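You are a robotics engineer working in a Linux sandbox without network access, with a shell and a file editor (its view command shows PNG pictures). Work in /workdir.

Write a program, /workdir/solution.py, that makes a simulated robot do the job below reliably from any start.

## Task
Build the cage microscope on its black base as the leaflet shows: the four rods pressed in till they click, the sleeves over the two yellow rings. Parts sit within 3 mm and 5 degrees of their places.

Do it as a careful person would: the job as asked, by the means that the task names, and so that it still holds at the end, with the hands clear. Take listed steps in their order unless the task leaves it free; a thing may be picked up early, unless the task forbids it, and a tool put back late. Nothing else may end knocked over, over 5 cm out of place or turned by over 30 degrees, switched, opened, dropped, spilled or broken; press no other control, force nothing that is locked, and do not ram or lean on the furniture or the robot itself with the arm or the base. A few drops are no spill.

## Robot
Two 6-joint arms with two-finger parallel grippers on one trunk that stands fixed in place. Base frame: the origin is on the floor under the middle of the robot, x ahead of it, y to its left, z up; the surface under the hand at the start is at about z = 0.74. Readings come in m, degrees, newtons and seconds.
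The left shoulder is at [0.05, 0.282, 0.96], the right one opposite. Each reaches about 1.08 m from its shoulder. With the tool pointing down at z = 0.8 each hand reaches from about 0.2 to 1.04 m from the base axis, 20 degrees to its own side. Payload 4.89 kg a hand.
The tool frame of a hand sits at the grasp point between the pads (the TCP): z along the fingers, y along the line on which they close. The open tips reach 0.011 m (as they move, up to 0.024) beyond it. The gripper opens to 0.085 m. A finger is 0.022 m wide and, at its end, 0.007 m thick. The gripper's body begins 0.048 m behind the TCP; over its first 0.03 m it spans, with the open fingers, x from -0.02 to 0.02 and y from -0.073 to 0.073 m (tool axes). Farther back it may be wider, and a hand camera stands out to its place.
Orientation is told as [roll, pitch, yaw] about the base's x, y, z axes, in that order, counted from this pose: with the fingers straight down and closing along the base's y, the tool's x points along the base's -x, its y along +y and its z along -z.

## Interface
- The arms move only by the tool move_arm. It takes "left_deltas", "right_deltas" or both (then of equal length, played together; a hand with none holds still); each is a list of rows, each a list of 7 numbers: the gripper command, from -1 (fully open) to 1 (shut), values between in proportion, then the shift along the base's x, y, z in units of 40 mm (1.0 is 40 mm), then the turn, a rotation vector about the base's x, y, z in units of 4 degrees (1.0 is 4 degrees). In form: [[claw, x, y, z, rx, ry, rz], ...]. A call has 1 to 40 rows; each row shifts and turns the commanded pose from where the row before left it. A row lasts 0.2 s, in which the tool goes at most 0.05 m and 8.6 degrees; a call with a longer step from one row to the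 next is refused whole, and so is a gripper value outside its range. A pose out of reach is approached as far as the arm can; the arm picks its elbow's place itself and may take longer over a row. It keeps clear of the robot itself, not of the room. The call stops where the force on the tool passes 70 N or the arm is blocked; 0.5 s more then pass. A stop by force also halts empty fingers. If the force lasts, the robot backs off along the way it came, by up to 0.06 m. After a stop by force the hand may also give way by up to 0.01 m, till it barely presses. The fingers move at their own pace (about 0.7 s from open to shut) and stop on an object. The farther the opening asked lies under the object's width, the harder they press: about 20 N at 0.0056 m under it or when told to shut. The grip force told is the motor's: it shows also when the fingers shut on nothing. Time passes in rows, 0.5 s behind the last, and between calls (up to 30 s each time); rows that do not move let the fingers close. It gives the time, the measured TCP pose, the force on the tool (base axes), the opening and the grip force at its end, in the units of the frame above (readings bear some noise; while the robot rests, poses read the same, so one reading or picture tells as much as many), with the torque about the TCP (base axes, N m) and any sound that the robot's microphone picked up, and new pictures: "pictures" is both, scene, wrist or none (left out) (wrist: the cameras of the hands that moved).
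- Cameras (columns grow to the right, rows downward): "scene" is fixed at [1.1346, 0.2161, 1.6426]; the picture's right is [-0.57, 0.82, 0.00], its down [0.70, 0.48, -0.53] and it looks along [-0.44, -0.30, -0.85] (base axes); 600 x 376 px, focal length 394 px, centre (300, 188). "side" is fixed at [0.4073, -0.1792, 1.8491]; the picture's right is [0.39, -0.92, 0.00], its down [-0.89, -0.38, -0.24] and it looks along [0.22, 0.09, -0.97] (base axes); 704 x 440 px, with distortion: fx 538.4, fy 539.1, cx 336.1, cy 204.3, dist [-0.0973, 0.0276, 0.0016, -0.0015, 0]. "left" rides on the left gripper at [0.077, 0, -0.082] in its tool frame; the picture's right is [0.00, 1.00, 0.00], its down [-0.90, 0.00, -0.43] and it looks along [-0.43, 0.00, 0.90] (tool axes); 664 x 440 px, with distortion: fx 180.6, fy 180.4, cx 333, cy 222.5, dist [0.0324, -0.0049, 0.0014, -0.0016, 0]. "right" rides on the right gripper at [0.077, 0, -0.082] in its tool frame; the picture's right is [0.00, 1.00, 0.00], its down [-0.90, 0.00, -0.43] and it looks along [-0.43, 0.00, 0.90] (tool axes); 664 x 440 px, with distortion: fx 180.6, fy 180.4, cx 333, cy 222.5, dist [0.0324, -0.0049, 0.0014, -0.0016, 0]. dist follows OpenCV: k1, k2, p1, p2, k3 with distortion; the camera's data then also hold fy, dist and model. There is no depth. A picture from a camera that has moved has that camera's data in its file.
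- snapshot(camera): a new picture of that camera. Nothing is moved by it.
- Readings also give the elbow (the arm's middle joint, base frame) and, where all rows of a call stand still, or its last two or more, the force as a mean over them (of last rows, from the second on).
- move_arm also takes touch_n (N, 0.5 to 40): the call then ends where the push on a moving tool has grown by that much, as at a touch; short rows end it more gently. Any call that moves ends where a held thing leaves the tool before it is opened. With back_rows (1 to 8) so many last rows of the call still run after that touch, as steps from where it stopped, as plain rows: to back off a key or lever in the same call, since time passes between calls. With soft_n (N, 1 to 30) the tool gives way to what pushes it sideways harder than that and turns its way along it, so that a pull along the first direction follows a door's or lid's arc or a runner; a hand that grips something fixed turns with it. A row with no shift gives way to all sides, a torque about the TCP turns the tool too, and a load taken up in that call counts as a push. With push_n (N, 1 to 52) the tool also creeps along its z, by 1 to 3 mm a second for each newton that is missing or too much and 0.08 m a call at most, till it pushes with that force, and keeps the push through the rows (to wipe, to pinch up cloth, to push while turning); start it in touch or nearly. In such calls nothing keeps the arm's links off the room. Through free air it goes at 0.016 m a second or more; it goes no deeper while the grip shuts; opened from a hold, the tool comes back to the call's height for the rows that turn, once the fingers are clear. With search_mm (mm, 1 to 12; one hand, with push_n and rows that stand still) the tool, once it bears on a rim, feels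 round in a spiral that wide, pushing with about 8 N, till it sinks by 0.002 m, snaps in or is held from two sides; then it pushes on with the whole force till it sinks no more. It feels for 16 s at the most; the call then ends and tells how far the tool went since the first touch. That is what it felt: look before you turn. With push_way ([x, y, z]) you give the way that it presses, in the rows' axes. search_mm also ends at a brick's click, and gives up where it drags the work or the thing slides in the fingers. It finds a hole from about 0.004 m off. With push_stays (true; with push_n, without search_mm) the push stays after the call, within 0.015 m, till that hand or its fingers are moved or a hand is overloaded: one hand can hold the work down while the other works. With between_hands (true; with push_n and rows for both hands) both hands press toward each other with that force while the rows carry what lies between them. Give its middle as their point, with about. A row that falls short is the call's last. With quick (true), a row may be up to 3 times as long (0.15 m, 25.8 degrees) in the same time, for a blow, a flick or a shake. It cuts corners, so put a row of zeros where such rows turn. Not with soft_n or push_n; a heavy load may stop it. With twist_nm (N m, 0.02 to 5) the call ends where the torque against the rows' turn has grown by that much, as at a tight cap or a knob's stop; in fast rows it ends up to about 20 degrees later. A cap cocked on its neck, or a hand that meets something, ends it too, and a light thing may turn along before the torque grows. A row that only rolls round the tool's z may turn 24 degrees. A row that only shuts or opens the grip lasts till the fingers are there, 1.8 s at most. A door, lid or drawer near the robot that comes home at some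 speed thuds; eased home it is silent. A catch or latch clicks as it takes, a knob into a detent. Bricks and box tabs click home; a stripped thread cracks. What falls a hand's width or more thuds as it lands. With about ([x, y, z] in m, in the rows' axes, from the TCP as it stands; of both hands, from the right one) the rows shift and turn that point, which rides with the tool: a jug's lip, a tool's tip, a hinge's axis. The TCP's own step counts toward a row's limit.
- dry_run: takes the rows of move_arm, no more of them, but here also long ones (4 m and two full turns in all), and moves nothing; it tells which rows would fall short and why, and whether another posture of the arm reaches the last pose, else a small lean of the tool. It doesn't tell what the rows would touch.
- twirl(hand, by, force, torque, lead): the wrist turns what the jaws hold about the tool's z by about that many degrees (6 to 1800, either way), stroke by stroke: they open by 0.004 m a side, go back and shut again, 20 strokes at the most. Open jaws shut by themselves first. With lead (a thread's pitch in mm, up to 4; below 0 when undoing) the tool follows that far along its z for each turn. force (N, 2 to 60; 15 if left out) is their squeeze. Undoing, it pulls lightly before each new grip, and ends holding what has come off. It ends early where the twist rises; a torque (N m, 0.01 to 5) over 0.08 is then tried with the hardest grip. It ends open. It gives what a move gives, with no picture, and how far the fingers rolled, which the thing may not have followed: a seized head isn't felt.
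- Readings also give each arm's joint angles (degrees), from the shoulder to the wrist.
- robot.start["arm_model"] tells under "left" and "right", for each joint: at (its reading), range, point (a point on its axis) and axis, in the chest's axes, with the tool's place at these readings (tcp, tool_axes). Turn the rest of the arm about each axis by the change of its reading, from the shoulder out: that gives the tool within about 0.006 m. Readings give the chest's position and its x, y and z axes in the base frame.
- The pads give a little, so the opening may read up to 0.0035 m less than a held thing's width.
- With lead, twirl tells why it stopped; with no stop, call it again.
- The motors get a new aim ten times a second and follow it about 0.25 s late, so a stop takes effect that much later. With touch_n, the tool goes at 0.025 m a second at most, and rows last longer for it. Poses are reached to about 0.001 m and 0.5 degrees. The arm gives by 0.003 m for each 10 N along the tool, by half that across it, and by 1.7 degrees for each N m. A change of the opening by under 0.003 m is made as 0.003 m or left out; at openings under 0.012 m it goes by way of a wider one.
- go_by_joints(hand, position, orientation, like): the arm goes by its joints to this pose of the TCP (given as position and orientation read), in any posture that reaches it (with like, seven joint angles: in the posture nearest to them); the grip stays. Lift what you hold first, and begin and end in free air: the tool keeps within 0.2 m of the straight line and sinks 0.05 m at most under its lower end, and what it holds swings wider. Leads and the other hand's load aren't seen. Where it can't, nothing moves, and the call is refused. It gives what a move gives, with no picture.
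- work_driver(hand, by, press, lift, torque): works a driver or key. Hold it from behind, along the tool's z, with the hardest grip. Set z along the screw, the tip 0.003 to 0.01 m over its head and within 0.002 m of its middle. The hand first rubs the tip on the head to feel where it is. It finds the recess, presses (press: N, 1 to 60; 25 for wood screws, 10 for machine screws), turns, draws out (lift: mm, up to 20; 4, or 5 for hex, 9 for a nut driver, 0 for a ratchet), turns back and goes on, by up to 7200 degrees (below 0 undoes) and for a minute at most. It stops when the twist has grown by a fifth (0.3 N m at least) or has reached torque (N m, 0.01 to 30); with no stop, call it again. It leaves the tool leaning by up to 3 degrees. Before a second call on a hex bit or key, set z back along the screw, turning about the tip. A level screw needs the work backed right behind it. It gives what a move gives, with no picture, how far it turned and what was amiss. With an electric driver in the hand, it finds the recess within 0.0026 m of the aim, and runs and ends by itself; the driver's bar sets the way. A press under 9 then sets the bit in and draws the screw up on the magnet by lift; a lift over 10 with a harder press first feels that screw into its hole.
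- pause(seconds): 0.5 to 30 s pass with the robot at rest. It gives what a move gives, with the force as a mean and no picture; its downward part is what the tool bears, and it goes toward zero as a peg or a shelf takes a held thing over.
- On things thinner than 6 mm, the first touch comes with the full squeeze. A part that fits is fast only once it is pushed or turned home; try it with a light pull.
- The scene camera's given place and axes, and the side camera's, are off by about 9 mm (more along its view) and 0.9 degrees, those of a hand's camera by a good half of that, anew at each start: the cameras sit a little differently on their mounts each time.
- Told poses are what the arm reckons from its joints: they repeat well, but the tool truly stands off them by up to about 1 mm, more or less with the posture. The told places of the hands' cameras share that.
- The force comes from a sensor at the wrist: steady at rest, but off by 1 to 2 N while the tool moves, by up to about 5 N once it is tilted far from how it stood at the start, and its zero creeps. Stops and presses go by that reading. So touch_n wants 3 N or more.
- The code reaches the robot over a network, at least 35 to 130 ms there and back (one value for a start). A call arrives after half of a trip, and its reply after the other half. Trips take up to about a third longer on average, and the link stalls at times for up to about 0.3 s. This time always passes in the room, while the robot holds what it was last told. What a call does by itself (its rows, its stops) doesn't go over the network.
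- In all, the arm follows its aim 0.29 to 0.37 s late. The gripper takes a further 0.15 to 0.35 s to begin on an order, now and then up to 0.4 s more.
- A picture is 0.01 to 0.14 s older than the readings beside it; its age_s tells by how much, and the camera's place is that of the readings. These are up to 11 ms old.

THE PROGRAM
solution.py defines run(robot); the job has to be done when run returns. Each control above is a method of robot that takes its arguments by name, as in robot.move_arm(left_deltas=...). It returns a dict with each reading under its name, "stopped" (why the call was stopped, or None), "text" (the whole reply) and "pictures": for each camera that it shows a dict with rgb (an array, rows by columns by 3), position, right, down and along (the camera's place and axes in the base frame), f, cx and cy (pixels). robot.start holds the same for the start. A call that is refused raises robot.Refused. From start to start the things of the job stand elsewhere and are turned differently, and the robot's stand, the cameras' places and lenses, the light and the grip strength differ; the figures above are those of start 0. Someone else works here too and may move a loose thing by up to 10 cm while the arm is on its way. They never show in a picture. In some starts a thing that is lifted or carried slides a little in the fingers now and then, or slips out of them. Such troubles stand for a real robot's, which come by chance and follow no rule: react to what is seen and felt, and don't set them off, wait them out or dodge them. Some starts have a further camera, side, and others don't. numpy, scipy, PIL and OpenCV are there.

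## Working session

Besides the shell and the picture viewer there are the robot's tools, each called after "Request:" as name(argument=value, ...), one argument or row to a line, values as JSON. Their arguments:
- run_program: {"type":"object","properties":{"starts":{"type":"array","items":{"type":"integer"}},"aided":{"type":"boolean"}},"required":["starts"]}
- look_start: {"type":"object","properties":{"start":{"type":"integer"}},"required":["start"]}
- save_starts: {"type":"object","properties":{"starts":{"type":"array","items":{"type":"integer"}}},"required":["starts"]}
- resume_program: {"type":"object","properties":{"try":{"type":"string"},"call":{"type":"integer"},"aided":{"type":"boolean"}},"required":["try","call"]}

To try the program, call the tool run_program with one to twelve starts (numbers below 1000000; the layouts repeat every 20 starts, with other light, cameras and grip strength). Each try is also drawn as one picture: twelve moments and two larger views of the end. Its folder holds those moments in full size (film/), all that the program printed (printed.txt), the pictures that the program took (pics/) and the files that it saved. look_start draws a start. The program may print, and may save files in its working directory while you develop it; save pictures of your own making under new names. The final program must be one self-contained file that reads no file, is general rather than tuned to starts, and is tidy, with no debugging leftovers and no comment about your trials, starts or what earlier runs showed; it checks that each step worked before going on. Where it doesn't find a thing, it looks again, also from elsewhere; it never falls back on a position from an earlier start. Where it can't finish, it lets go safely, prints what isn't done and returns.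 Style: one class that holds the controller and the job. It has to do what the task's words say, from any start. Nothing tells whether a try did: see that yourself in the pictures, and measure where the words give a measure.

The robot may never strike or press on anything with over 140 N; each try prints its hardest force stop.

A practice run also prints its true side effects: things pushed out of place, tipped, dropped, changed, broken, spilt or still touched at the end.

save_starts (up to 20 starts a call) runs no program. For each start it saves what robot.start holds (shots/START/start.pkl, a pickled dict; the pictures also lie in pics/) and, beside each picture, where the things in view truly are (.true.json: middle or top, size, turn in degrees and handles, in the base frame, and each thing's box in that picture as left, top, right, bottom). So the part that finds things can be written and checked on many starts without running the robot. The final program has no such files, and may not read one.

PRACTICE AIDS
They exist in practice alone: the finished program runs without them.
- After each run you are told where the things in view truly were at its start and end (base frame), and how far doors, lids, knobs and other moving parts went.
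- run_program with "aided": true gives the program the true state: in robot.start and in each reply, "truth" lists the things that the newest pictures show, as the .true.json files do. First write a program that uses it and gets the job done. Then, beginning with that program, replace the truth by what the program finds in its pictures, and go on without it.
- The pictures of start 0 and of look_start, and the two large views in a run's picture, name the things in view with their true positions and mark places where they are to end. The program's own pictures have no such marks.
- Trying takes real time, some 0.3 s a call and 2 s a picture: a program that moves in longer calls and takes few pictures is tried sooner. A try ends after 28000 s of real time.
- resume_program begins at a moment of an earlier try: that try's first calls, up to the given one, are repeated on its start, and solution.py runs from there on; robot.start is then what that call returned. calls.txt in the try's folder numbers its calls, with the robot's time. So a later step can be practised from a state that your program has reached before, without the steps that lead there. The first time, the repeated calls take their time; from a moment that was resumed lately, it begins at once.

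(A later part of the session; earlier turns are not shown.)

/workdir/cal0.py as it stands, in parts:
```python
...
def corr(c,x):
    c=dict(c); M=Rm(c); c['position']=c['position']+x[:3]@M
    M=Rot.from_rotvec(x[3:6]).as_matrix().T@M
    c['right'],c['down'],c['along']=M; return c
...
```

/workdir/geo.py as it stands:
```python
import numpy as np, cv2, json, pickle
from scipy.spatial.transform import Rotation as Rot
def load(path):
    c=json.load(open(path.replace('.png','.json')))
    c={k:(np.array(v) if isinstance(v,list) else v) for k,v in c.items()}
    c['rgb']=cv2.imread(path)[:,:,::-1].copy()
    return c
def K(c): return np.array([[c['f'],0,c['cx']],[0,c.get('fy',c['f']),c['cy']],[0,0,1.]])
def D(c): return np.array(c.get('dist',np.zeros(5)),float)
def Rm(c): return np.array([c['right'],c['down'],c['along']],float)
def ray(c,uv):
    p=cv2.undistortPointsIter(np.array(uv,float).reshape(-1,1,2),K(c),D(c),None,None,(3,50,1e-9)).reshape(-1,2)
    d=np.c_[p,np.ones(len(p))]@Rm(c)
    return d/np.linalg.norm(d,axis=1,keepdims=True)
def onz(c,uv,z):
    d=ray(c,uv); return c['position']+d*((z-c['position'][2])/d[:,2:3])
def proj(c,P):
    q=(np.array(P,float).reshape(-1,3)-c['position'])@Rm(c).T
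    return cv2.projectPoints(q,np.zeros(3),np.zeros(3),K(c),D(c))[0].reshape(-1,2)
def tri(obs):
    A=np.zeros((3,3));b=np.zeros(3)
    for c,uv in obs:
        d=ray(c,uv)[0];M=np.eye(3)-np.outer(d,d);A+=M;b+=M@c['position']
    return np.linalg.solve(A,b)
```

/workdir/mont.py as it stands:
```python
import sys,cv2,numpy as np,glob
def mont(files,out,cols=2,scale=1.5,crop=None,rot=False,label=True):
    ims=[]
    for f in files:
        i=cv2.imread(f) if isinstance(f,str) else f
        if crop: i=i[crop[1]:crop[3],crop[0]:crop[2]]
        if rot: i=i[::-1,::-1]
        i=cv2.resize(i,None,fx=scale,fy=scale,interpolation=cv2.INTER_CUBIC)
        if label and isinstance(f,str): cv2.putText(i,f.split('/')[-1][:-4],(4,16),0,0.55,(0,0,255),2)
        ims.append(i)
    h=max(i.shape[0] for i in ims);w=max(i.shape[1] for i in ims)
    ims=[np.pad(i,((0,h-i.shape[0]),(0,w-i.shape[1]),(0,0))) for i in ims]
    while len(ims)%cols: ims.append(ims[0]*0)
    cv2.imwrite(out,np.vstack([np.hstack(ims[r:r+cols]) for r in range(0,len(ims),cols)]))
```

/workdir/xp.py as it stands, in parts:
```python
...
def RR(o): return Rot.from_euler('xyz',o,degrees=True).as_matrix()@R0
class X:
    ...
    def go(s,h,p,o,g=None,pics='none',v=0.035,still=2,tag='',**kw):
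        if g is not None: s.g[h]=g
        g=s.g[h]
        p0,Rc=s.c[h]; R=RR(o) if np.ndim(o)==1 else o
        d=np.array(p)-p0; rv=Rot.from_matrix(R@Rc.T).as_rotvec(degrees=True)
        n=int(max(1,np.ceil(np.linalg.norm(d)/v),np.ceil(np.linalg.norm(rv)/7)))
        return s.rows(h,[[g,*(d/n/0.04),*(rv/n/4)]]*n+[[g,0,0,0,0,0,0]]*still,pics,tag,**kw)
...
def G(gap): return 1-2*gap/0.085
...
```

View /workdir/v/a.png

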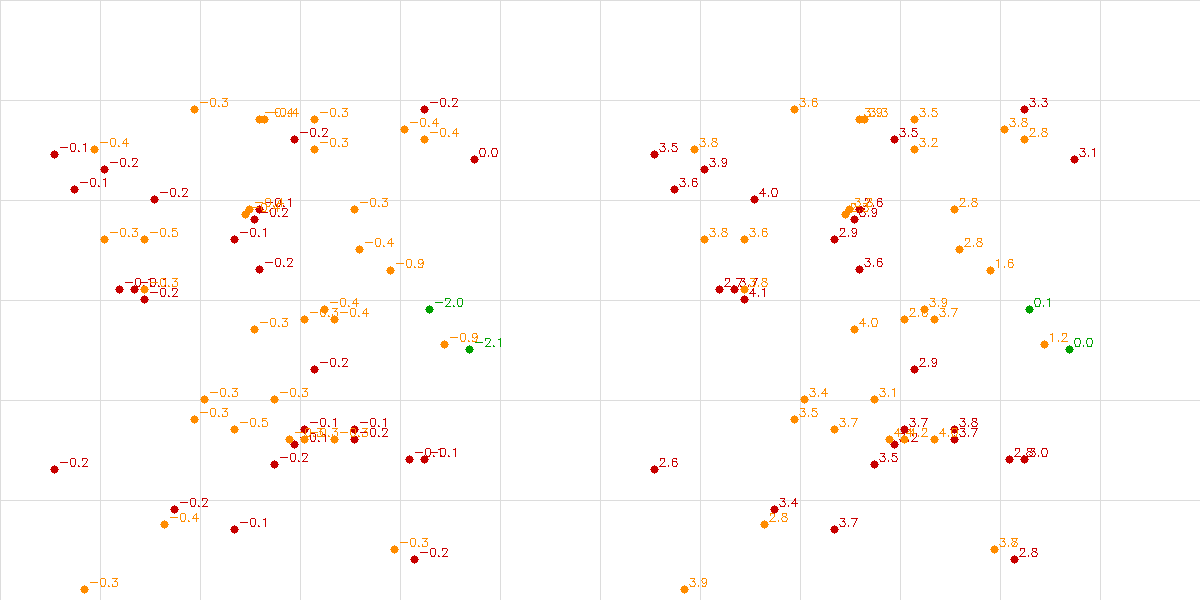

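```bash
cd /workdir; cat fb.py | head -60; python - <<'E'
import json,glob,numpy as np,pickle
t=json.load(open(glob.glob('shots/3/pics/*scene.true.json')[0])); print(str(t)[:600])
E
```

```text
from geo import *
np.set_printoptions(precision=3,suppress=True,linewidth=200)
def ortho(c,z,x0,x1,y0,y1,s):
    X,Y=np.meshgrid(np.arange(x0,x1,s),np.arange(y0,y1,s),indexing='ij')
    uv=proj(c,np.stack([X,Y,X*0+z],-1).reshape(-1,3)).reshape(*X.shape,2).astype(np.float32)
    return cv2.remap(c['rgb'],uv[...,0],uv[...,1],cv2.INTER_LINEAR)
ims=[]
for s in range(20):
    out=[]
    for cam in ('right','left','side'):
        c=load(f'shots/{s}/pics/000_{cam}.png')
        o=ortho(c,0.76,0.4,1.0,-0.4,0.3,0.002).astype(np.float32)
        Y=np.minimum(o[...,0],o[...,1])
        best=(-1,)
        for yaw in range(-20,21,2):
            g=(np.arange(71)-35)*2.; X,Z=np.meshgrid(g,g,indexing='ij'); a=np.radians(yaw)
            u,v=X*np.cos(a)+Z*np.sin(a),-X*np.sin(a)+Z*np.cos(a)
            T=((abs(u)>55)|(abs(v)>55))*0.5
            for sg in(1,-1): T=T+(abs(np.hypot(u-20*sg,v+20*sg)-8.3)<1.8)
            r=cv2.matchTemplate(Y,cv2.GaussianBlur(T.astype(np.float32),(0,0),0.8),cv2.TM_CCOEFF_NORMED)
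            i,j=np.unravel_index(r.argmax(),r.shape)
            if r.max()>best[0]: best=(r.max(),0.4+(i+35)*0.002,-0.4+(j+35)*0.002,yaw)
        out.append(best)
    print(s,*[np.array(b) for b in out])
    b=out[2]
    ims.append(ortho(load(f'shots/{s}/pics/000_side.png'),0.76,b[1]-0.26,b[1]+0.24,b[2]-0.5,b[2]+0.5,0.002)[::-1,::-1,::-1])
from mont import mont
mont([i[:250,:500] for i in ims],'v/a.png',4,1)
{'time_s': 0.0, 'things': [{'name': 'lamp puck', 'centre': [0.658, -0.32, 0.753], 'size': [0.024, 0.024, 0.026], 'yaw': 80.0, 'tilt': 0, 'foot_top_z': [0.74, 0.766], 'box': [324, 157, 334, 171]}, {'name': 'opal diffuser', 'centre': [0.68, -0.247, 0.745], 'size': [0.031, 0.031, 0.011], 'yaw': -77.0, 'tilt': 0, 'foot_top_z': [0.74, 0.751], 'box': [297, 171, 311, 181]}, {'name': 'short cage sleeve', 'centre': [0.531, -0.061, 0.752], 'size': [0.014, 0.014, 0.025], 'yaw': -87.0, 'tilt': 0, 'foot_top_z': [0.74, 0.765], 'box': [308, 227, 316, 242]}, {'name': 'short cage sleeve', 'centre': [0.531, -0.
```

```bash
cd /workdir; python fb.py > v/fb.txt; python - <<'E'
import json,glob,numpy as np,pickle,re
rows=open('v/fb.txt').read().strip().split('\n'); Bs=[]
for s in range(20):
    v=np.array([[float(x) for x in g.split()] for g in re.findall(r'\[(.*?)\]',rows[s])]); ok=v[:,0]>0.45; B=np.median(v[ok,1:3],0); Bs.append(B)
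    T={}
    for f in glob.glob(f'shots/{s}/pics/*.true.json'):
        for t in json.load(open(f))['things']: T[(t['name'],*t['centre'])]=t
    P=np.array([t['centre'] for t in T.values()]); L=np.array([.06,.42]); R=np.array([.06,-.42]); d=lambda a,b:np.linalg.norm(a-b,axis=-1)
    rack=B+np.c_[-0.015+np.array([-1.5,-.5,.5,1.5])*0.045,[0.3]*4]
    D=np.linalg.norm(P[:,None,:2]-P[None,:,:2],axis=2)+np.eye(len(P))
    farR=[t['name'][:5] for t in T.values() if d(np.array(t['centre'][:2]),R)>0.87]
    print(s,B.round(2),len(P),'L %.2f R %.2f'%(d(B,L),d(B,R)),'rackR',d(rack,R).round(2),'rackL %.2f'%d(rack,L).max(),'mind %.3f'%D.min(),'foot',{t['foot_top_z'][0] for t in T.values()},'tilt',[(t['name'],t['tilt']) for t in T.values() if t['tilt']>3],'farR',farR)
np.save('bases.npy',Bs)
E
```

```text
0 [ 0.76 -0.12] 16 L 0.89 R 0.76 rackR [0.86 0.89 0.93 0.96] rackL 0.79 mind 0.033 foot {0.74, 0.734} tilt [('draw tube', 90)] farR ['short', 'green', 'short', 'long ', 'blue ']
1 [ 0.66 -0.17] 16 L 0.84 R 0.65 rackR [0.76 0.79 0.82 0.86] rackL 0.71 mind 0.060 foot {0.74} tilt [] farR ['red c']
2 [ 0.62 -0.17] 16 L 0.81 R 0.61 rackR [0.72 0.75 0.78 0.82] rackL 0.68 mind 0.049 foot {0.74} tilt [] farR []
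3 [ 0.62 -0.12] 16 L 0.78 R 0.63 rackR [0.77 0.79 0.82 0.86] rackL 0.66 mind 0.044 foot {0.74} tilt [] farR ['red c']
4 [ 0.72 -0.02] 16 L 0.79 R 0.77 rackR [0.9  0.93 0.96 1.  ] rackL 0.72 mind 0.046 foot {0.74} tilt [] farR ['short', 'green', 'short', 'short', 'blue ']
5 [ 0.61 -0.12] 16 L 0.78 R 0.63 rackR [0.76 0.79 0.82 0.85] rackL 0.65 mind 0.048 foot {0.74} tilt [] farR ['short']
6 [ 0.76 -0.18] 16 L 0.92 R 0.74 rackR [0.82 0.85 0.89 0.93] rackL 0.81 mind 0.061 foot {0.74} tilt [] farR ['green', 'short', 'red c', 'long ']
7 [ 0.76 -0.17] 16 L 0.92 R 0.74 rackR [0.82 0.86 0.89 0.93] rackL 0.81 mind 0.071 foot {0.74} tilt [] farR ['short', 'short', 'red c', 'long ', 'blue ']
8 [ 0.72 -0.03] 16 L 0.80 R 0.77 rackR [0.91 0.93 0.97 1.  ] rackL 0.73 mind 0.043 foot {0.74} tilt [] farR ['green', 'short', 'long ', 'blue ']
9 [ 0.61 -0.02] 16 L 0.71 R 0.68 rackR [0.84 0.87 0.89 0.92] rackL 0.62 mind 0.057 foot {0.74} tilt [] farR ['short', 'red c', 'long ']
10 [ 0.66 -0.17] 16 L 0.84 R 0.64 rackR [0.75 0.78 0.81 0.85] rackL 0.71 mind 0.043 foot {0.74} tilt [] farR ['long ']
11 [0.6  0.04] 16 L 0.66 R 0.71 rackR [0.89 0.91 0.94 0.97] rackL 0.60 mind 0.051 foot {0.74} tilt [] farR ['green', 'red c', 'long ', 'blue ']
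12 [ 0.72 -0.07] 16 L 0.82 R 0.74 rackR [0.87 0.9  0.93 0.96] rackL 0.74 mind 0.038 foot {0.74} tilt [] farR ['short', 'short', 'green', 'long ']
13 [ 0.61 -0.02] 16 L 0.70 R 0.68 rackR [0.84 0.87 0.9  0.93] rackL 0.62 mind 0.037 foot {0.74} tilt [] farR ['green', 'long ']
14 [ 0.66 -0.02] 16 L 0.75 R 0.72 rackR [0.87 0.9  0.93 0.96] rackL 0.67 mind 0.042 foot {0.74, 0.737} tilt [('draw tube', 90)] farR ['short', 'red c', 'long ']
15 [ 0.61 -0.07] 16 L 0.74 R 0.66 rackR [0.8  0.83 0.86 0.89] rackL 0.64 mind 0.050 foot {0.74} tilt [] farR ['blue ']
16 [ 0.62 -0.02] 16 L 0.71 R 0.68 rackR [0.84 0.87 0.9  0.93] rackL 0.62 mind 0.046 foot {0.74} tilt [] farR ['red c']
17 [ 0.75 -0.01] 16 L 0.82 R 0.80 rackR [0.93 0.96 0.99 1.03] rackL 0.76 mind 0.056 foot {0.74} tilt [] farR ['short', 'short', 'red c', 'long ', 'blue ']
18 [ 0.61 -0.02] 16 L 0.70 R 0.68 rackR [0.84 0.87 0.9  0.93] rackL 0.62 mind 0.059 foot {0.74} tilt [] farR ['blue ']
19 [ 0.66 -0.07] 16 L 0.78 R 0.70 rackR [0.84 0.87 0.9  0.93] rackL 0.68 mind 0.041 foot {0.74} tilt [] farR ['short', 'red c', 'long ', 'long ']
```

```bash
cd /workdir; cat > solution.py <<'E'
import sys; sys.path.insert(0,'/workdir')
from xp import *
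def run(robot):
    x=X(robot)
    x.go('left',[0.55,0.12,0.93],[0,0,0],g=G(0.027))
    x.go('right',[0.55,-0.25,1.05],[0,0,-90],g=1)
    x.go('right',[0.55,-0.12,1.02],[-0,-0,-90],g=1)
    x.go('right',[0.55,-0.22,0.98],RR([0,0,-90]),g=1)
    R=Rot.from_euler('x',75,degrees=True).as_matrix()@RR([0,0,90])
    x.go('right',[0.55,-0.22,0.98],[0,0,0]); x.go('right',[0.55,-0.22,0.98],[0,0,90])
    x.go('right',[0.55,-0.22,0.98],Rot.from_euler('x',40,degrees=True).as_matrix()@RR([0,0,90]))
    x.go('right',[0.55,-0.02,1.03],Rot.from_euler('x',60,degrees=True).as_matrix()@RR([0,0,90]),pics='wrist')
    x.go('left',[0.55,0.14,0.93],[0,0,90]); robot.snapshot(camera='right')
E
```

```text
(no output)
```

Request:
run_program(
  starts=[13],
  aided=true,
)

```text
start 13: the program ran to its end; ended at 25 s after 10 calls; force stops 0; side effects: none; picture: runs/012_start13/film.png
truly, at the start (base frame, m): lamp puck middle [0.714, -0.252, 0.753], turned 116.0 degrees; opal diffuser middle [0.443, -0.139, 0.745], turned -21.0 degrees; short cage sleeve middle [0.57, -0.114, 0.752], turned 134.0 degrees; short cage sleeve middle [0.534, -0.126, 0.752], turned 160.0 degrees; green cage plate middle [0.702, 0.215, 0.745], turned -170.0 degrees; short cage sleeve middle [0.592, 0.15, 0.752], turned 150.0 degrees; short cage sleeve middle [0.588, 0.113, 0.752], turned -60.0 degrees; red cage plate middle [0.47, 0.261, 0.745], turned 95.0 degrees; long cage sleeve middle [0.639, 0.232, 0.757], turned 72.0 degrees; long cage sleeve middle [0.474, 0.099, 0.757], turned -3.0 degrees; blue cage plate middle [0.688, 0.122, 0.745], turned 42.0 degrees; specimen cell middle [0.49, -0.042, 0.747], turned -21.0 degrees; cage objective middle [0.453, -0.33, 0.756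], turned -78.0 degrees; draw tube middle [0.718, -0.101, 0.767], turned -170.0 degrees; cage eyepiece middle [0.475, 0.023, 0.76], turned -170.0 degrees; eyepiece cover middle [0.501, -0.209, 0.746], turned -7.0 degrees
truly, at the end (base frame, m): lamp puck middle [0.714, -0.252, 0.753], turned 116.0 degrees; opal diffuser middle [0.443, -0.139, 0.745], turned -21.0 degrees; short cage sleeve middle [0.57, -0.114, 0.752], turned 134.0 degrees; short cage sleeve middle [0.534, -0.126, 0.752], turned 160.0 degrees; green cage plate middle [0.702, 0.215, 0.745], turned -170.0 degrees; short cage sleeve middle [0.592, 0.15, 0.752], turned 150.0 degrees; short cage sleeve middle [0.588, 0.113, 0.752], turned -60.0 degrees; red cage plate middle [0.47, 0.261, 0.745], turned 95.0 degrees; long cage sleeve middle [0.639, 0.232, 0.757], turned 72.0 degrees; long cage sleeve middle [0.474, 0.099, 0.757], turned -3.0 degrees; blue cage plate middle [0.688, 0.122, 0.745], turned 42.0 degrees; specimen cell middle [0.49, -0.042, 0.747], turned -21.0 degrees; cage objective middle [0.453, -0.33, 0.756], turned -78.0 degrees; draw tube middle [0.718, -0.101, 0.767], turned -170.0 degrees; cage eyepiece middle [0.475, 0.023, 0.76], turned -170.0 degrees; eyepiece cover middle [0.501, -0.209, 0.746], turned -7.0 degrees
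1  t=2.1 left [0.5501, 0.1203, 0.9293] [0.2, -0.1, -0.2] F [-0.11, -0.52, -0.19] T [0.02, -0.02, 0.0] gap 0.0273 grip 0.1 
2  t=5.8 right [0.55, -0.2494, 1.05] [0.2, -0.1, -90.0] F [0.27, 0.48, 0.02] T [-0.05, 0.06, -0.03] gap 0.0 grip 21.1 
3  t=7.6 right [0.55, -0.1189, 1.0199] [0.2, -0.1, -90.0] F [0.1, 0.62, -0.24] T [0.02, 0.0, -0.02] gap 0.0 grip 20.7 
4  t=9.5 right [0.5502, -0.2191, 0.9799] [0.2, -0.1, -90.0] F [0.51, 0.13, -0.25] T [-0.07, 0.16, 0.0] gap 0.0 grip 21.0 
5  t=13.2 right [0.5502, -0.219, 0.9801] [0.0, 0.0, 0.0] F [0.26, 0.39, -0.12] T [-0.07, 0.11, 0.0] gap 0.0 grip 20.6 
6  t=16.8 right [0.55, -0.2194, 0.9801] [0.1, 0.0, 89.9] F [0.06, 0.5, -0.11] T [-0.08, 0.03, -0.01] gap 0.0 grip 20.4 
7  t=19.1 right [0.55, -0.2194, 0.9796] [0.3, -39.9, 89.8] F [0.81, 0.89, 0.69] T [-0.13, 0.11, 0.1] gap 0.0 grip 21.2 
8  t=21.4 right [0.55, -0.0195, 1.0303] [-0.1, -59.8, 90.1] F [1.09, 1.32, 1.88] T [-0.2, 0.07, 0.11] gap 0.0 grip 21.2 
9  t=25.1 left [0.5503, 0.1397, 0.9295] [-0.2, -0.2, 89.9] F [-0.44, -0.27, -0.28] T [0.01, -0.07, 0.0] gap 0.0273 grip 0.0
```

```bash
cd /workdir; python - <<'E'
from cal0 import *
from mont import mont
xr=np.load('cal13_right.npy'); ims=[]
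fs=sorted(glob.glob(sorted(glob.glob('runs/*'))[-1]+'/pics/*right.png'))[1:]
for f,y in zip(fs,(0.12,0.14)):
    c=corr(load(f),xr); s=3500
    U,W=np.meshgrid(np.arange(-0.12,0.12,1/s),np.arange(0.16,-0.04,-1/s))
    P=np.stack([0.55+U,U*0+y,0.93+W],-1); uv=proj(c,P.reshape(-1,3)).reshape(*U.shape,2).astype(np.float32)
    im=cv2.remap(c['rgb'][:,:,::-1],uv[...,0],uv[...,1],cv2.INTER_CUBIC); im=(255*(im/255.)**0.6).astype(np.uint8); im[:,::70]=(0,0,255); im[::70]=(0,0,255); ims.append(im); print(c['position'])
mont(ims,'v/a.png',2,1)
E
```

```text
[ 0.5469 -0.13    1.009 ]
[ 0.547  -0.1301  1.0089]
```

View /workdir/v/a.png

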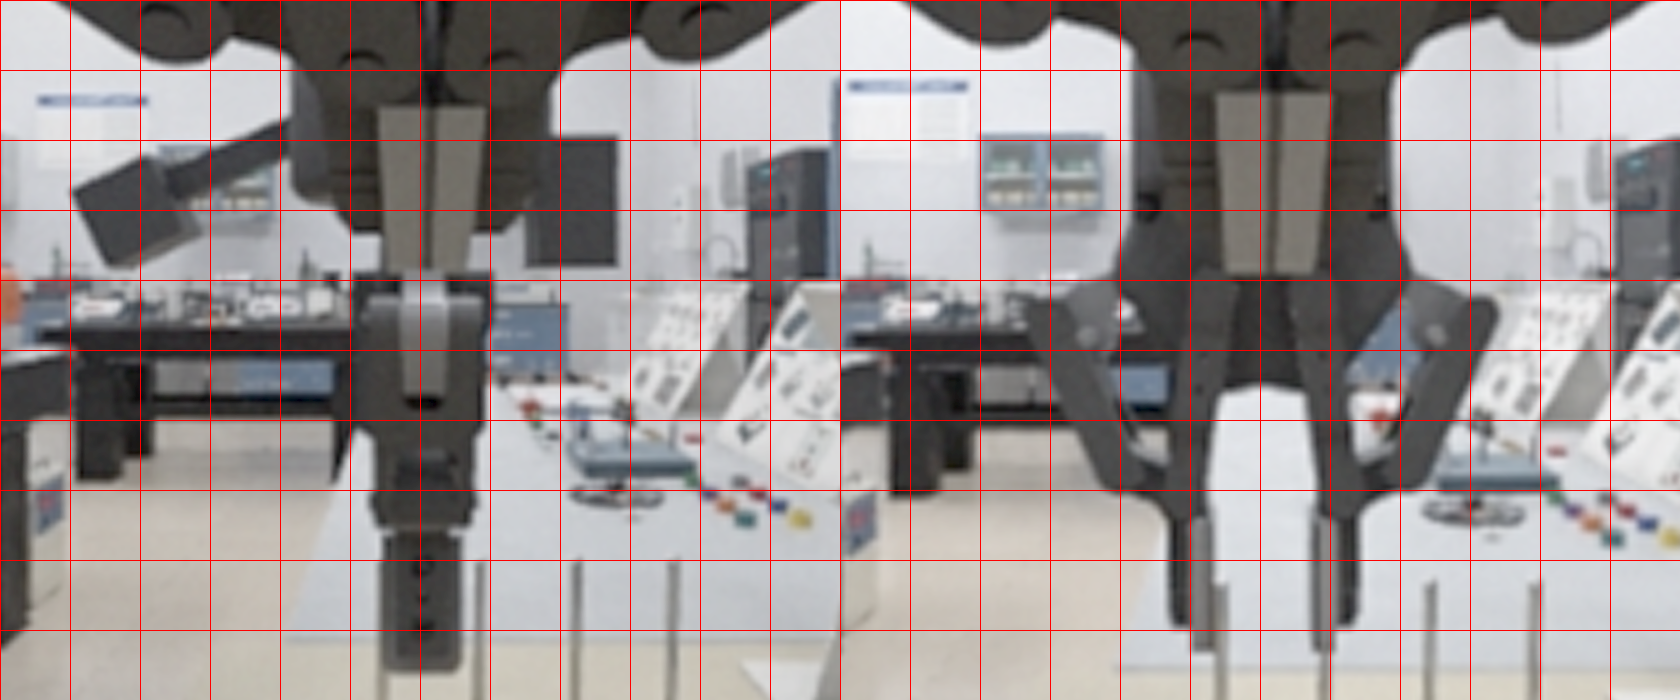

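```bash
mkdir -p /workdir/dev; cd /workdir; cat > dev/core.py <<'E'
import numpy as np, cv2
from collections import namedtuple
from scipy.spatial.transform import Rotation
np.set_printoptions(precision=2,suppress=True,linewidth=200)
HANDS=('left','right')
class Trouble(Exception): pass
def axes(yaw,pitch=0):
    return Rotation.from_euler('yz',[pitch,yaw],degrees=True).as_matrix()@np.diag([-1.,1,-1])
def turn_between(a,b): return Rotation.from_matrix(b@a.T).as_rotvec(degrees=True)
def tip_reach(gap): return np.sqrt(57.5**2-(37-(85-gap)/2)**2)-33
def pose(xy,z,yaw=0,pitch=0): return np.array([xy[0],xy[1],z,yaw,pitch],float)
class Core:
    def __init__(self,robot):
        self.robot=robot; self.state=robot.start; self.n=0
        self.aim={}; self.trim={}; self.gap={}
        for h in HANDS:
            self.aim[h]=np.zeros(5); self.resync(h)
            self.gap[h]=0 if self.state[h+'_grip_force']>5 else min(85,self.state[h+'_finger_gap']*1e3)
    def tool(self,h):
        R=Rotation.from_euler('xyz',self.state[h+'_orientation'],degrees=True).as_matrix()@np.diag([-1.,1,-1])
        return np.array(self.state[h+'_position'])*1e3,R
    def force(self,h): return np.array(self.state.get(h+'_mean force',self.state[h+'_ft_force']))
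    def resync(self,h):
        p,R=self.tool(h); yaw=np.degrees(np.arctan2(-R[0,1],R[1,1])); yaw+=360*round((self.aim[h][3]-yaw)/360)
        pitch=np.degrees(np.arctan2(-R[:,2]@[np.cos(np.radians(yaw)),np.sin(np.radians(yaw)),0],-R[2,2]))
        self.aim[h]=pose(p,p[2],yaw,pitch); self.trim[h]=np.r_[0,0,0,turn_between(R,axes(yaw,pitch))]
    def move(self,h,*path,step=40,rest=1,**opt):
        rows=[]; at=self.aim[h]; claw=1-2*self.gap[h]/85
        for goal in path:
            d=goal-at; n=int(max(1,np.ceil(np.linalg.norm(d[:3])/step-1e-6),np.ceil(np.linalg.norm(d[3:])/7.5)))
            for k in range(n):
                rows.append(np.r_[d[:3]/n,turn_between(axes(*(at+d*k/n)[3:]),axes(*(at+d*(k+1)/n)[3:]))])
            start,at=at,goal
        rows[0]=rows[0]+self.trim[h]; self.trim[h]=np.zeros(6)
        rows=[[claw,*map(float,r/[40,40,40,4,4,4])] for r in rows+[np.zeros(6)]*rest]
        for k in range(0,len(rows),40):
            self.state=self.robot.move_arm(**{h+'_deltas':rows[k:k+40]},pictures='none',**opt); self.n+=1
            why=self.state['stopped']
            if why and 'as much as was asked' in why:
                way=(at-start)[:3]/np.linalg.norm((at-start)[:3])
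                self.aim[h]=at+np.r_[way*((self.tool(h)[0]-at[:3])@way),0,0]
                return True
            if why or 'out of reach' in self.state['text'] or 'would meet' in self.state['text']:
                self.resync(h); raise Trouble(why or self.state['text'][-300:])
        self.aim[h]=np.array(at,float)
        p,R=self.tool(h)
        if np.linalg.norm(self.force(h))<1.8:
            err=np.r_[at[:3]-p,turn_between(R,axes(*at[3:]))]; lim=np.array([.5,.5,.5,.25,.25,.25])
            self.trim[h]=err-0.7*np.clip(err,-lim,lim)
        return False
    def shift(self,h,dx=0,dy=0,dz=0,**opt): return self.move(h,self.aim[h]+[dx,dy,dz,0,0],**opt)
    def grip(self,h,gap):
        self.gap[h]=gap
        self.state=self.robot.move_arm(**{h+'_deltas':[[1-2*gap/85,0,0,0,0,0,0]]*2},pictures='none'); self.n+=1
        return self.state[h+'_finger_gap']*1e3
    def snap(self,h): self.n+=1; return self.robot.snapshot(camera=h)['pictures'][h]
    def say(self,h,*a):
        s=self.state; extra=[l[:70] for l in s['text'].split('\n') if l.startswith('heard')]
        print(self.n,f"t{s['time_s']:.0f}",h[0],self.tool(h)[0],np.array(s[h+'_orientation']),self.force(h),*a,*extra)
    def point(self,h,off):
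        p,R=self.tool(h); return p+R@off
    def place_for(self,h,off,xy,z,yaw,pitch=0):
        R=axes(yaw,pitch)
        if abs(yaw-self.aim[h][3])+abs(pitch-self.aim[h][4])<0.01: R=self.tool(h)[1]
        return np.r_[np.r_[xy,z]-R@off,yaw,pitch]
    def feel(self,h,off,xy,rim,yaw,pitch=0,hops=30,spread=(0.9,0.5)):
        self.move(h,self.place_for(h,off,xy,rim+6,yaw,pitch),step=15)
        self.move(h,self.place_for(h,off,xy,rim+3,yaw,pitch))
        if not self.shift(h,dz=-7,step=1,rest=0,touch_n=4):
            self.say(h,'in at once',self.point(h,off)[:2]-xy); return True
        at=self.point(h,off); top=at[2]; self.say(h,'rim',round(top-rim,1),at[:2]-xy)
        g=np.arange(-4,4.01,0.1); grid=np.stack(np.meshgrid(g,g,indexing='ij'),-1)
        local=grid@axes(yaw)[:2,:2]; d2=((local/spread)**2).sum(-1); odds=(1+d2/3)**-2.5
        for k in range(hops):
            odds*=1-0.9*np.exp(-(np.linalg.norm(grid-(at[:2]-xy),axis=-1)/0.55)**4)
            best=grid.reshape(-1,2)[cv2.GaussianBlur(odds,(0,0),3.5).argmax()]
            over=self.place_for(h,off,xy+best,top+1.5,yaw,pitch); up=self.aim[h].copy(); up[2]=over[2]
            self.move(h,up,up,over,over,*(over-[0,0,d,0,0] for d in (1,2,3,4)),rest=2)
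            at=self.point(h,off); print('   hop',k,at[:2]-xy,round(at[2]-top,1),self.force(h))
            if at[2]<top-0.7:
                self.shift(h,dz=-3,step=1,rest=2); 
                if self.point(h,off)[2]<top-3: self.say(h,'in',self.point(h,off)[:2]-xy); return True
        return False
E
cat > solution.py <<'E'
import sys; sys.path.insert(0,'/workdir/dev')
from core import *
import json
SPEC={'lamp puck':(24,26,9),'opal diffuser':(30.5,11,8.5),'short cage sleeve':(14,25,9),'long cage sleeve':(14,35,14),'plate':(54,10,7),'specimen cell':(27,15,4),'cage objective':(26.5,33,11),'draw tube':(29.7,54,25),'cage eyepiece':(29,40,20),'eyepiece cover':(35.5,12,9)}
PARK={'left':pose((450,420),1030),'right':pose((450,-420),1030)}
BASE={'left':np.array([615.3,-20.0]),'right':np.array([615.0,-20.2])}
class T(Core):
    def use(self,h):
        o='left' if h=='right' else 'right'
        if np.abs(self.aim[o]-PARK[o]).max()>5:
            up=self.aim[o].copy(); up[2]=1030; self.move(o,up,PARK[o])
    def over(self,h,xy,z,yaw,safe=980):
        up=self.aim[h].copy(); up[2]=safe
        self.move(h,up,pose(xy,safe,yaw),pose(xy,z,yaw))
    def pick(self,name,guess,yaw=0):
        w,H,ov=SPEC['plate' if 'plate' in name else name]
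        h='left' if guess[1]>60 else 'right'; self.use(h); self.grip(h,w+12)
        z=740+H-ov+tip_reach(w)
        self.over(h,guess,z+45,yaw); self.n+=1
        ts=[t for t in self.robot.snapshot(camera=h)['truth'] if t['name']==name]
        t=min(ts,key=lambda t:np.linalg.norm(np.array(t['centre'][:2])*1e3-guess)); xy=np.array(t['centre'][:2])*1e3
        if 'plate' in name: yaw=(t['yaw']+45)%90-45
        self.move(h,pose(xy,z+45,yaw),pose(xy,z,yaw),step=15); self.snap(h)
        p,R=self.tool(h); g=self.grip(h,0); self.say(h,name,g)
        p,R=self.tool(h); off=R.T@(np.r_[xy,740]-p); off[1]=0
        self.shift(h,dz=20,step=10); self.snap(h)
        return h,off,w
    def put(self,name,guess,hole,rim,seat,pyaw=0,low=None,safe=980):
        h,off,w=self.pick(name,guess,pyaw); xy=BASE[h]+hole; yaw=45*np.sign(hole[0]*hole[1])
        self.over(h,xy,760+rim+15+off[2],yaw,safe); self.snap(h)
        if not self.feel(h,off,xy,760+rim,yaw): raise Trouble('no entry')
        z=self.point(h,off)[2]-760; goal=seat-3 if low is None else low
        if z-goal>14: self.shift(h,dz=goal+10-z,step=3,rest=0,touch_n=8); self.say(h,'fast')
        z=self.point(h,off)[2]-760
        t=self.shift(h,dz=goal-z,step=1,rest=0,touch_n=5); self.say(h,'down',t,self.point(h,off)[2]-760,seat)
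        self.grip(h,w+5); self.snap(h)
        self.shift(h,dz=max(30,925-self.aim[h][2]),step=15); self.snap(h)
    def rod(self,k,hole):
        h='left'; self.use(h); self.grip(h,24); xy=np.array([532+45*k,280.]); z=815+tip_reach(6)
        self.over(h,xy,915,0); self.move(h,pose(xy,z),step=15); self.snap(h); g=self.grip(h,0); self.say(h,'rod',g)
        p,R=self.tool(h); off=R.T@(np.r_[xy,746]-p); off[1]=0
        self.shift(h,dz=45,step=10); self.snap(h)
        xy=BASE[h]+hole; yaw=45*np.sign(hole[0]*hole[1])
        self.over(h,xy,775+off[2],yaw,995)
        if not self.feel(h,off,xy,760,yaw): raise Trouble('no entry')
        self.shift(h,dz=-12,step=1,rest=0,touch_n=6); self.say(h,'seat',self.point(h,off)[2]-760)
        self.grip(h,14); self.move(h,pose(xy,self.aim[h][2],yaw))
        for j in range(20):
            self.shift(h,dz=-3,step=1,rest=2)
            if 'snap' in self.state['text'] or self.force(h)[2]>50: break
        self.say(h,'pressed',j)
        self.shift(h,dz=925-self.aim[h][2],step=15)
def run(robot):
    x=T(robot)
    x.put('lamp puck',(714,-252),(0,0),0,-15)
    x.put('opal diffuser',(443,-139),(0,0),11,2.5)
    for k,hole in enumerate(((20,-20),(20,20),(-20,-20),(-20,20))): x.rod(k,hole)
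    x.put('short cage sleeve',(570,-114),(20,-20),120,0,low=38)
    x.put('short cage sleeve',(592,150),(-20,20),120,0,low=38)
    x.put('green cage plate',(702,215),(0,0),120,25,low=45)
    print('CELL at',x.n)
    x.put('specimen cell',(490,-42),(0,0),112,29,low=38)
E
```

```text
(no output)
```

Request:
run_program(
  starts=[13],
  aided=true,
)

```text
start 13: the program crashed; ended at 272 s after 145 calls; force stops 0; side effects: cm rod3 is still touched; picture: runs/013_start13/film.png
truly, at the start (base frame, m): lamp puck middle [0.714, -0.252, 0.753], turned 116.0 degrees; opal diffuser middle [0.443, -0.139, 0.745], turned -21.0 degrees; short cage sleeve middle [0.57, -0.114, 0.752], turned 134.0 degrees; short cage sleeve middle [0.534, -0.126, 0.752], turned 160.0 degrees; green cage plate middle [0.702, 0.215, 0.745], turned -170.0 degrees; short cage sleeve middle [0.592, 0.15, 0.752], turned 150.0 degrees; short cage sleeve middle [0.588, 0.113, 0.752], turned -60.0 degrees; red cage plate middle [0.47, 0.261, 0.745], turned 95.0 degrees; long cage sleeve middle [0.639, 0.232, 0.757], turned 72.0 degrees; long cage sleeve middle [0.474, 0.099, 0.757], turned -3.0 degrees; blue cage plate middle [0.688, 0.122, 0.745], turned 42.0 degrees; specimen cell middle [0.49, -0.042, 0.747], turned -21.0 degrees; cage objective middle [0.453, -0.33, 0.756], turned -78.0 degrees; draw tube middle [0.718, -0.101, 0.767], turned -170.0 degrees; cage eyepiece middle [0.475, 0.023, 0.76], turned -170.0 degrees; eyepiece cover middle [0.501, -0.209, 0.746], turned -7.0 degrees
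truly, at the end (base frame, m): lamp puck middle [0.615, -0.02, 0.758], turned 116.0 degrees; opal diffuser middle [0.615, -0.02, 0.768], turned -21.0 degrees; short cage sleeve middle [0.57, -0.114, 0.752], turned 134.0 degrees; short cage sleeve middle [0.534, -0.126, 0.752], turned 160.0 degrees; green cage plate middle [0.702, 0.215, 0.745], turned -170.0 degrees; short cage sleeve middle [0.592, 0.15, 0.752], turned 150.0 degrees; short cage sleeve middle [0.588, 0.113, 0.752], turned -60.0 degrees; red cage plate middle [0.47, 0.261, 0.745], turned 95.0 degrees; long cage sleeve middle [0.639, 0.232, 0.757], turned 72.0 degrees; long cage sleeve middle [0.474, 0.099, 0.757], turned -3.0 degrees; blue cage plate middle [0.688, 0.122, 0.745], turned 42.0 degrees; specimen cell middle [0.49, -0.042, 0.747], turned -21.0 degrees; cage objective middle [0.453, -0.33, 0.756], turned -78.0 degrees; draw tube middle [0.718, -0.101, 0.767], turned -170.0 degrees; cage eyepiece middle [0.475, 0.023, 0.76], turned -170.0 degrees; eyepiece cover middle [0.501, -0.209, 0.746], turned -7.0 degrees
 -39.9 849.8] [ 0.   0.  45.1] [-0.8  0.3 -1.3] in at once [-0.12 -0.02]
97 t161 l [595.4 -40.  840. ] [ 0.1  0.  45.1] [-1.3  1.   3.5] seat -13.69922340559981
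103 t171 l [595.5 -42.2 832.3] [-0.1 -0.4 45.1] [-2.1  -3.61 12.07] pressed 3 heard: snap
109 t182 l [667.5 280.  839.6] [ 0.1  0.  -0.2] [-0.51  0.05 -0.04] rod 5.8999999999999995
115 t191 l [595.8  -0.4 856.8] [ -0.1  -0.1 -45.1] [-0.5  0.4  0.4] rim 3.2 [ 0.15 -0.28]
   hop 0 [0.02 0.42] 0.0 [-1.44  0.59  3.98]
   hop 1 [-0.15  0.42] 0.0 [-1.11  0.47  3.94]
   hop 2 [ 0.43 -0.46] 0.1 [-1.27  0.83  4.12]
   hop 3 [-0.35  0.12] 0.0 [-0.58  0.13  5.2 ]
   hop 4 [-0.55  0.22] 0.0 [-0.53  0.23  3.81]
   hop 5 [-0.57  1.11] 0.0 [-0.85  0.    4.16]
   hop 6 [ 1.02 -0.48] -0.1 [-1.74  0.24  4.12]
   hop 7 [ 0.93 -1.36] 0.0 [-1.1   0.41  3.96]
   hop 8 [ 0.12 -1.05] 0.1 [0.2  0.36 3.84]
   hop 9 [-1.31  0.55] 0.1 [-0.67  0.54  4.1 ]
   hop 10 [0.54 0.04] -0.1 [-1.72  0.34  6.04]
   hop 11 [-0.11 -0.65] 0.0 [-0.68  0.79  4.32]
   hop 12 [-0.61 -0.35] 0.0 [-0.57  0.89  4.23]
   hop 13 [-0.93  1.14] 0.0 [-0.95  0.38  3.97]
   hop 14 [0.04 0.64] -0.1 [-2.    0.46  3.18]
   hop 15 [0.87 0.37] 0.0 [-3.07 -0.68  3.69]
   hop 16 [ 2.13 -1.2 ] 0.0 [-1.81  0.04  3.45]
   hop 17 [-0.82  1.02] 0.1 [-0.9   0.35  4.02]
   hop 18 [ 1.03 -0.7 ] 0.1 [-1.86  0.35  3.78]
   hop 19 [-0.72  1.02] -0.1 [-0.9   0.66  6.22]
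   hop 20 [-1.32  1.12] 0.0 [-0.59  0.52  4.22]
   hop 21 [-0.07  1.2 ] 0.2 [-1.95  0.26  6.03]
   hop 22 [-0.52  0.22] 0.1 [-0.65  0.69  5.91]
   hop 23 [-0.82  0.05] 0.1 [-0.53  1.12  5.93]
   hop 24 [ 1.22 -1.28] 0.1 [-1.52  0.22  3.78]
   hop 25 [-1.3   2.11] 0.0 [-1.19 -0.26  3.96]
   hop 26 [ 1.47 -0.32] -0.1 [-2.56 -0.52  5.61]
   hop 27 [ 0.23 -0.6 ] 0.1 [-0.56  0.47  5.64]
   hop 28 [-0.05 -0.78] 0.1 [-0.4   1.39  5.73]
   hop 29 [-0.85 -0.08] 0.0 [0.11 1.2  5.74]
Traceback (most recent call last):
  File "solution.py", line 57, in run
    for k,hole in enumerate(((20,-20),(20,20),(-20,-20),(-20,20))): x.rod(k,hole)
                                                                    ~~~~~^^^^^^^^
  File "solution.py", line 45, in rod
    if not self.feel(h,off,xy,760,yaw): raise Trouble('no entry')
                                        ^^^^^^^^^^^^^^^^^^^^^^^^^
core.Trouble: no entry
```

```bash
cd /workdir; head -42 runs/013_start13/printed.txt | cut -c1-150; cat > ov.py <<'E'
from cal0 import *
from mont import mont
def toolpose(c0):
    Mt=np.array([[0,1,0],[-0.9027,0,-0.43],[-0.43,0,0.9027]]); R=Rm(c0).T@Mt; return c0['position']-R@[0.077,0,-0.082],R
def crops(fs,out,cols=4,S=5,box=(290,150,380,290),gam=0.75):
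    ims=[]
    for f in fs:
        im=cv2.imread(f)[box[1]:box[3],box[0]:box[2]]; im=cv2.resize(im,None,fx=S,fy=S,interpolation=cv2.INTER_CUBIC); im=(255*(im/255.)**gam).astype(np.uint8)
        cv2.putText(im,f.split('/')[-1][:-4],(4,16),0,0.55,(0,0,255),2); ims.append(im)
    mont(ims,out,cols,1)
E
python -c "
from ov import *
crops(sorted(glob.glob('runs/013_start13/pics/*left.png'))[1:9],'v/a.png',8,3,(300,160,365,400))"
```

```text
7 t10 r [ 714.  -252.4  781.1] [0. 0. 0.] [0.33 0.56 0.22] lamp puck 24.1
14 t20 r [615.  -20.3 796.2] [0. 0. 0.] [ 0.7  0.5 -0.4] in at once [ 0.  -0.1]
15 t23 r [615.1 -20.2 786. ] [-0.1  0.   0. ] [-0.3  0.2  2.2] down False -15.099937401136117 -15
25 t36 r [ 443.1 -139.2  766.3] [ 0.  -0.1  0. ] [0.44 0.16 0.1 ] opal diffuser 30.4
32 t46 r [615.  -20.1 793.7] [ 0.  -0.1  0. ] [ 0.5  0.3 -0.2] in at once [-0.1  0.1]
33 t48 r [615.4 -20.  789.4] [0. 0. 0.] [0.6 0.  0.5] down True 3.100214590017117 2.5
43 t65 l [532.7 280.4 839.6] [ 0.  -0.2 -0.2] [-0.49 -0.28 -0.23] rod 5.8999999999999995
49 t75 l [636.8 -40.7 853.6] [  0.    0.2 -45.1] [-0.1 -0.3  0.6] rim 0.0 [0.55 0.26]
   hop 0 [0.28 0.24] -2.6 [-1.16  0.1  -0.56]
51 t79 l [635.9 -40.7 847.7] [  0.1   0.  -45.1] [-0.37 -0.06 -0.51] in [-0.01  0.14]
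52 t82 l [636.2 -40.8 840.1] [  0.1   0.  -45.1] [-0.3 -0.1  0.7] seat -13.496848633190325
63 t100 l [634.4 -43.  831.6] [  0.8  -1.9 -45. ] [-13.69   1.41  37.52] pressed 8 heard: snap
69 t111 l [577.  279.7 839. ] [-0.2 -0.1  0.1] [-0.53 -0.07 -0.26] rod 5.8999999999999995
75 t120 l [635.7  -0.4 853.2] [-0.2 -0.3 45.3] [-0.2  0.2  0.1] rim 0.2 [ 0.86 -0.4 ]
   hop 0 [-0.15 -0.21] -2.9 [-0.53  0.16 -0.73]
77 t125 l [634.8  -0.  847.4] [-0.2 -0.3 45.3] [-0.34  0.14 -0.74] in [-0.04  0.  ]
78 t128 l [635.4   0.2 839.5] [ 0.   0.4 44.8] [-0.4  0.2  0.2] seat -13.49484967269791
84 t137 l [636.1  -2.2 832.2] [ 0.2 -0.3 45.2] [ 0.41 -5.43  9.85] pressed 3 heard: snap
90 t148 l [622.  280.2 839.7] [ 0.1 -0.1 -0.1] [-0.46  0.22 -0.22] rod 5.8999999999999995
96 t158 l [595.3 -39.9 849.8] [ 0.   0.  45.1] [-0.8  0.3 -1.3] in at once [-0.12 -0.02]
97 t161 l [595.4 -40.  840. ] [ 0.1  0.  45.1] [-1.3  1.   3.5] seat -13.69922340559981
103 t171 l [595.5 -42.2 832.3] [-0.1 -0.4 45.1] [-2.1  -3.61 12.07] pressed 3 heard: snap
109 t182 l [667.5 280.  839.6] [ 0.1  0.  -0.2] [-0.51  0.05 -0.04] rod 5.8999999999999995
115 t191 l [595.8  -0.4 856.8] [ -0.1  -0.1 -45.1] [-0.5  0.4  0.4] rim 3.2 [ 0.15 -0.28]
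   hop 0 [0.02 0.42] 0.0 [-1.44  0.59  3.98]
   hop 1 [-0.15  0.42] 0.0 [-1.11  0.47  3.94]
   hop 2 [ 0.43 -0.46] 0.1 [-1.27  0.83  4.12]
   hop 3 [-0.35  0.12] 0.0 [-0.58  0.13  5.2 ]
   hop 4 [-0.55  0.22] 0.0 [-0.53  0.23  3.81]
   hop 5 [-0.57  1.11] 0.0 [-0.85  0.    4.16]
   hop 6 [ 1.02 -0.48] -0.1 [-1.74  0.24  4.12]
   hop 7 [ 0.93 -1.36] 0.0 [-1.1   0.41  3.96]
   hop 8 [ 0.12 -1.05] 0.1 [0.2  0.36 3.84]
   hop 9 [-1.31  0.55] 0.1 [-0.67  0.54  4.1 ]
   hop 10 [0.54 0.04] -0.1 [-1.72  0.34  6.04]
   hop 11 [-0.11 -0.65] 0.0 [-0.68  0.79  4.32]
   hop 12 [-0.61 -0.35] 0.0 [-0.57  0.89  4.23]
   hop 13 [-0.93  1.14] 0.0 [-0.95  0.38  3.97]
   hop 14 [0.04 0.64] -0.1 [-2.    0.46  3.18]
   hop 15 [0.87 0.37] 0.0 [-3.07 -0.68  3.69]
   hop 16 [ 2.13 -1.2 ] 0.0 [-1.81  0.04  3.45]
   hop 17 [-0.82  1.02] 0.1 [-0.9   0.35  4.02]
```

View /workdir/v/a.png

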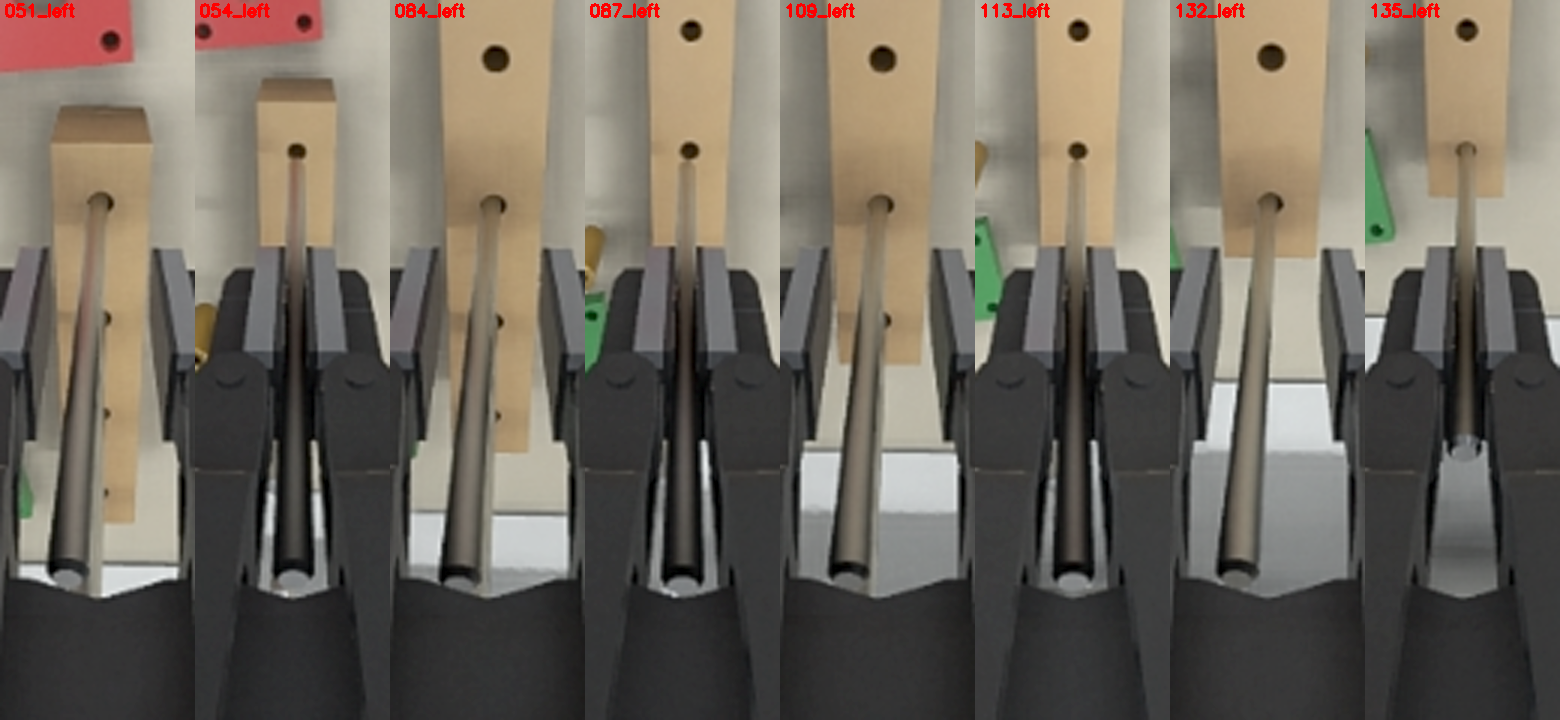

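```bash
cd /workdir; sed -n 102,112p runs/013_start13/calls.txt; python - <<'E'
s=open('solution.py').read()
a=s.index("        self.over(h,xy,775+off[2],yaw,995)"); b=s.index("        self.shift(h,dz=925-self.aim[h][2],step=15)\ndef run")
s=s[:a]+'''        self.over(h,xy,800+off[2],yaw,1010); self.snap(h)
        if self.shift(h,dz=-34,step=2,rest=0,touch_n=4):
            d=self.point(h,off)[2]-760; self.say(h,'slid',d); off[2]+=d; self.shift(h,dz=8)
        if not self.feel(h,off,xy,760,yaw): raise Trouble('no entry')
        self.shift(h,dz=-12,step=1,rest=0,touch_n=6); self.say(h,'seat',self.point(h,off)[2]-760)
        for j in range(30):
            self.shift(h,dz=-3,step=1,rest=2)
            if 'snap' in self.state['text'] or self.force(h)[2]>55: break
        self.say(h,'pressed',j); self.shift(h,dz=self.force(h)[2]/2); self.grip(h,14)
'''+s[b:]
s=s.replace("""    x.put('lamp puck',(714,-252),(0,0),0,-15)
    x.put('opal diffuser',(443,-139),(0,0),11,2.5)
    for k,hole in enumerate(((20,-20),(20,20),(-20,-20),(-20,20))): x.rod(k,hole)
""","    x.rod(3,(-20,20))\n")
s=s.replace("""        self.over(h,xy,760+rim+15+off[2],yaw,safe); self.snap(h)
""","""        self.over(h,xy,760+rim+25+off[2],yaw,safe); self.n+=1
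        q=self.point(h,off); ts=[t for t in self.robot.snapshot(camera=h)['truth'] if t['name']==name and t['centre'][2]*1e3>q[2]-15]
        for t in ts: print('  inhand',np.array(t['centre'])*1e3-q-[0,0,SPEC['plate' if 'plate' in name else name][1]/2],t['tilt'])
""")
open('solution.py','w').write(s)
E
```

```text
102 169.2 s move_arm
103 170.9 s move_arm
104 173.2 s move_arm
105 174.6 s move_arm
106 178.1 s move_arm
107 180.2 s move_arm
108 180.2 s snapshot
109 181.9 s move_arm
110 183.8 s move_arm
111 183.8 s snapshot
112 187.7 s move_arm
```

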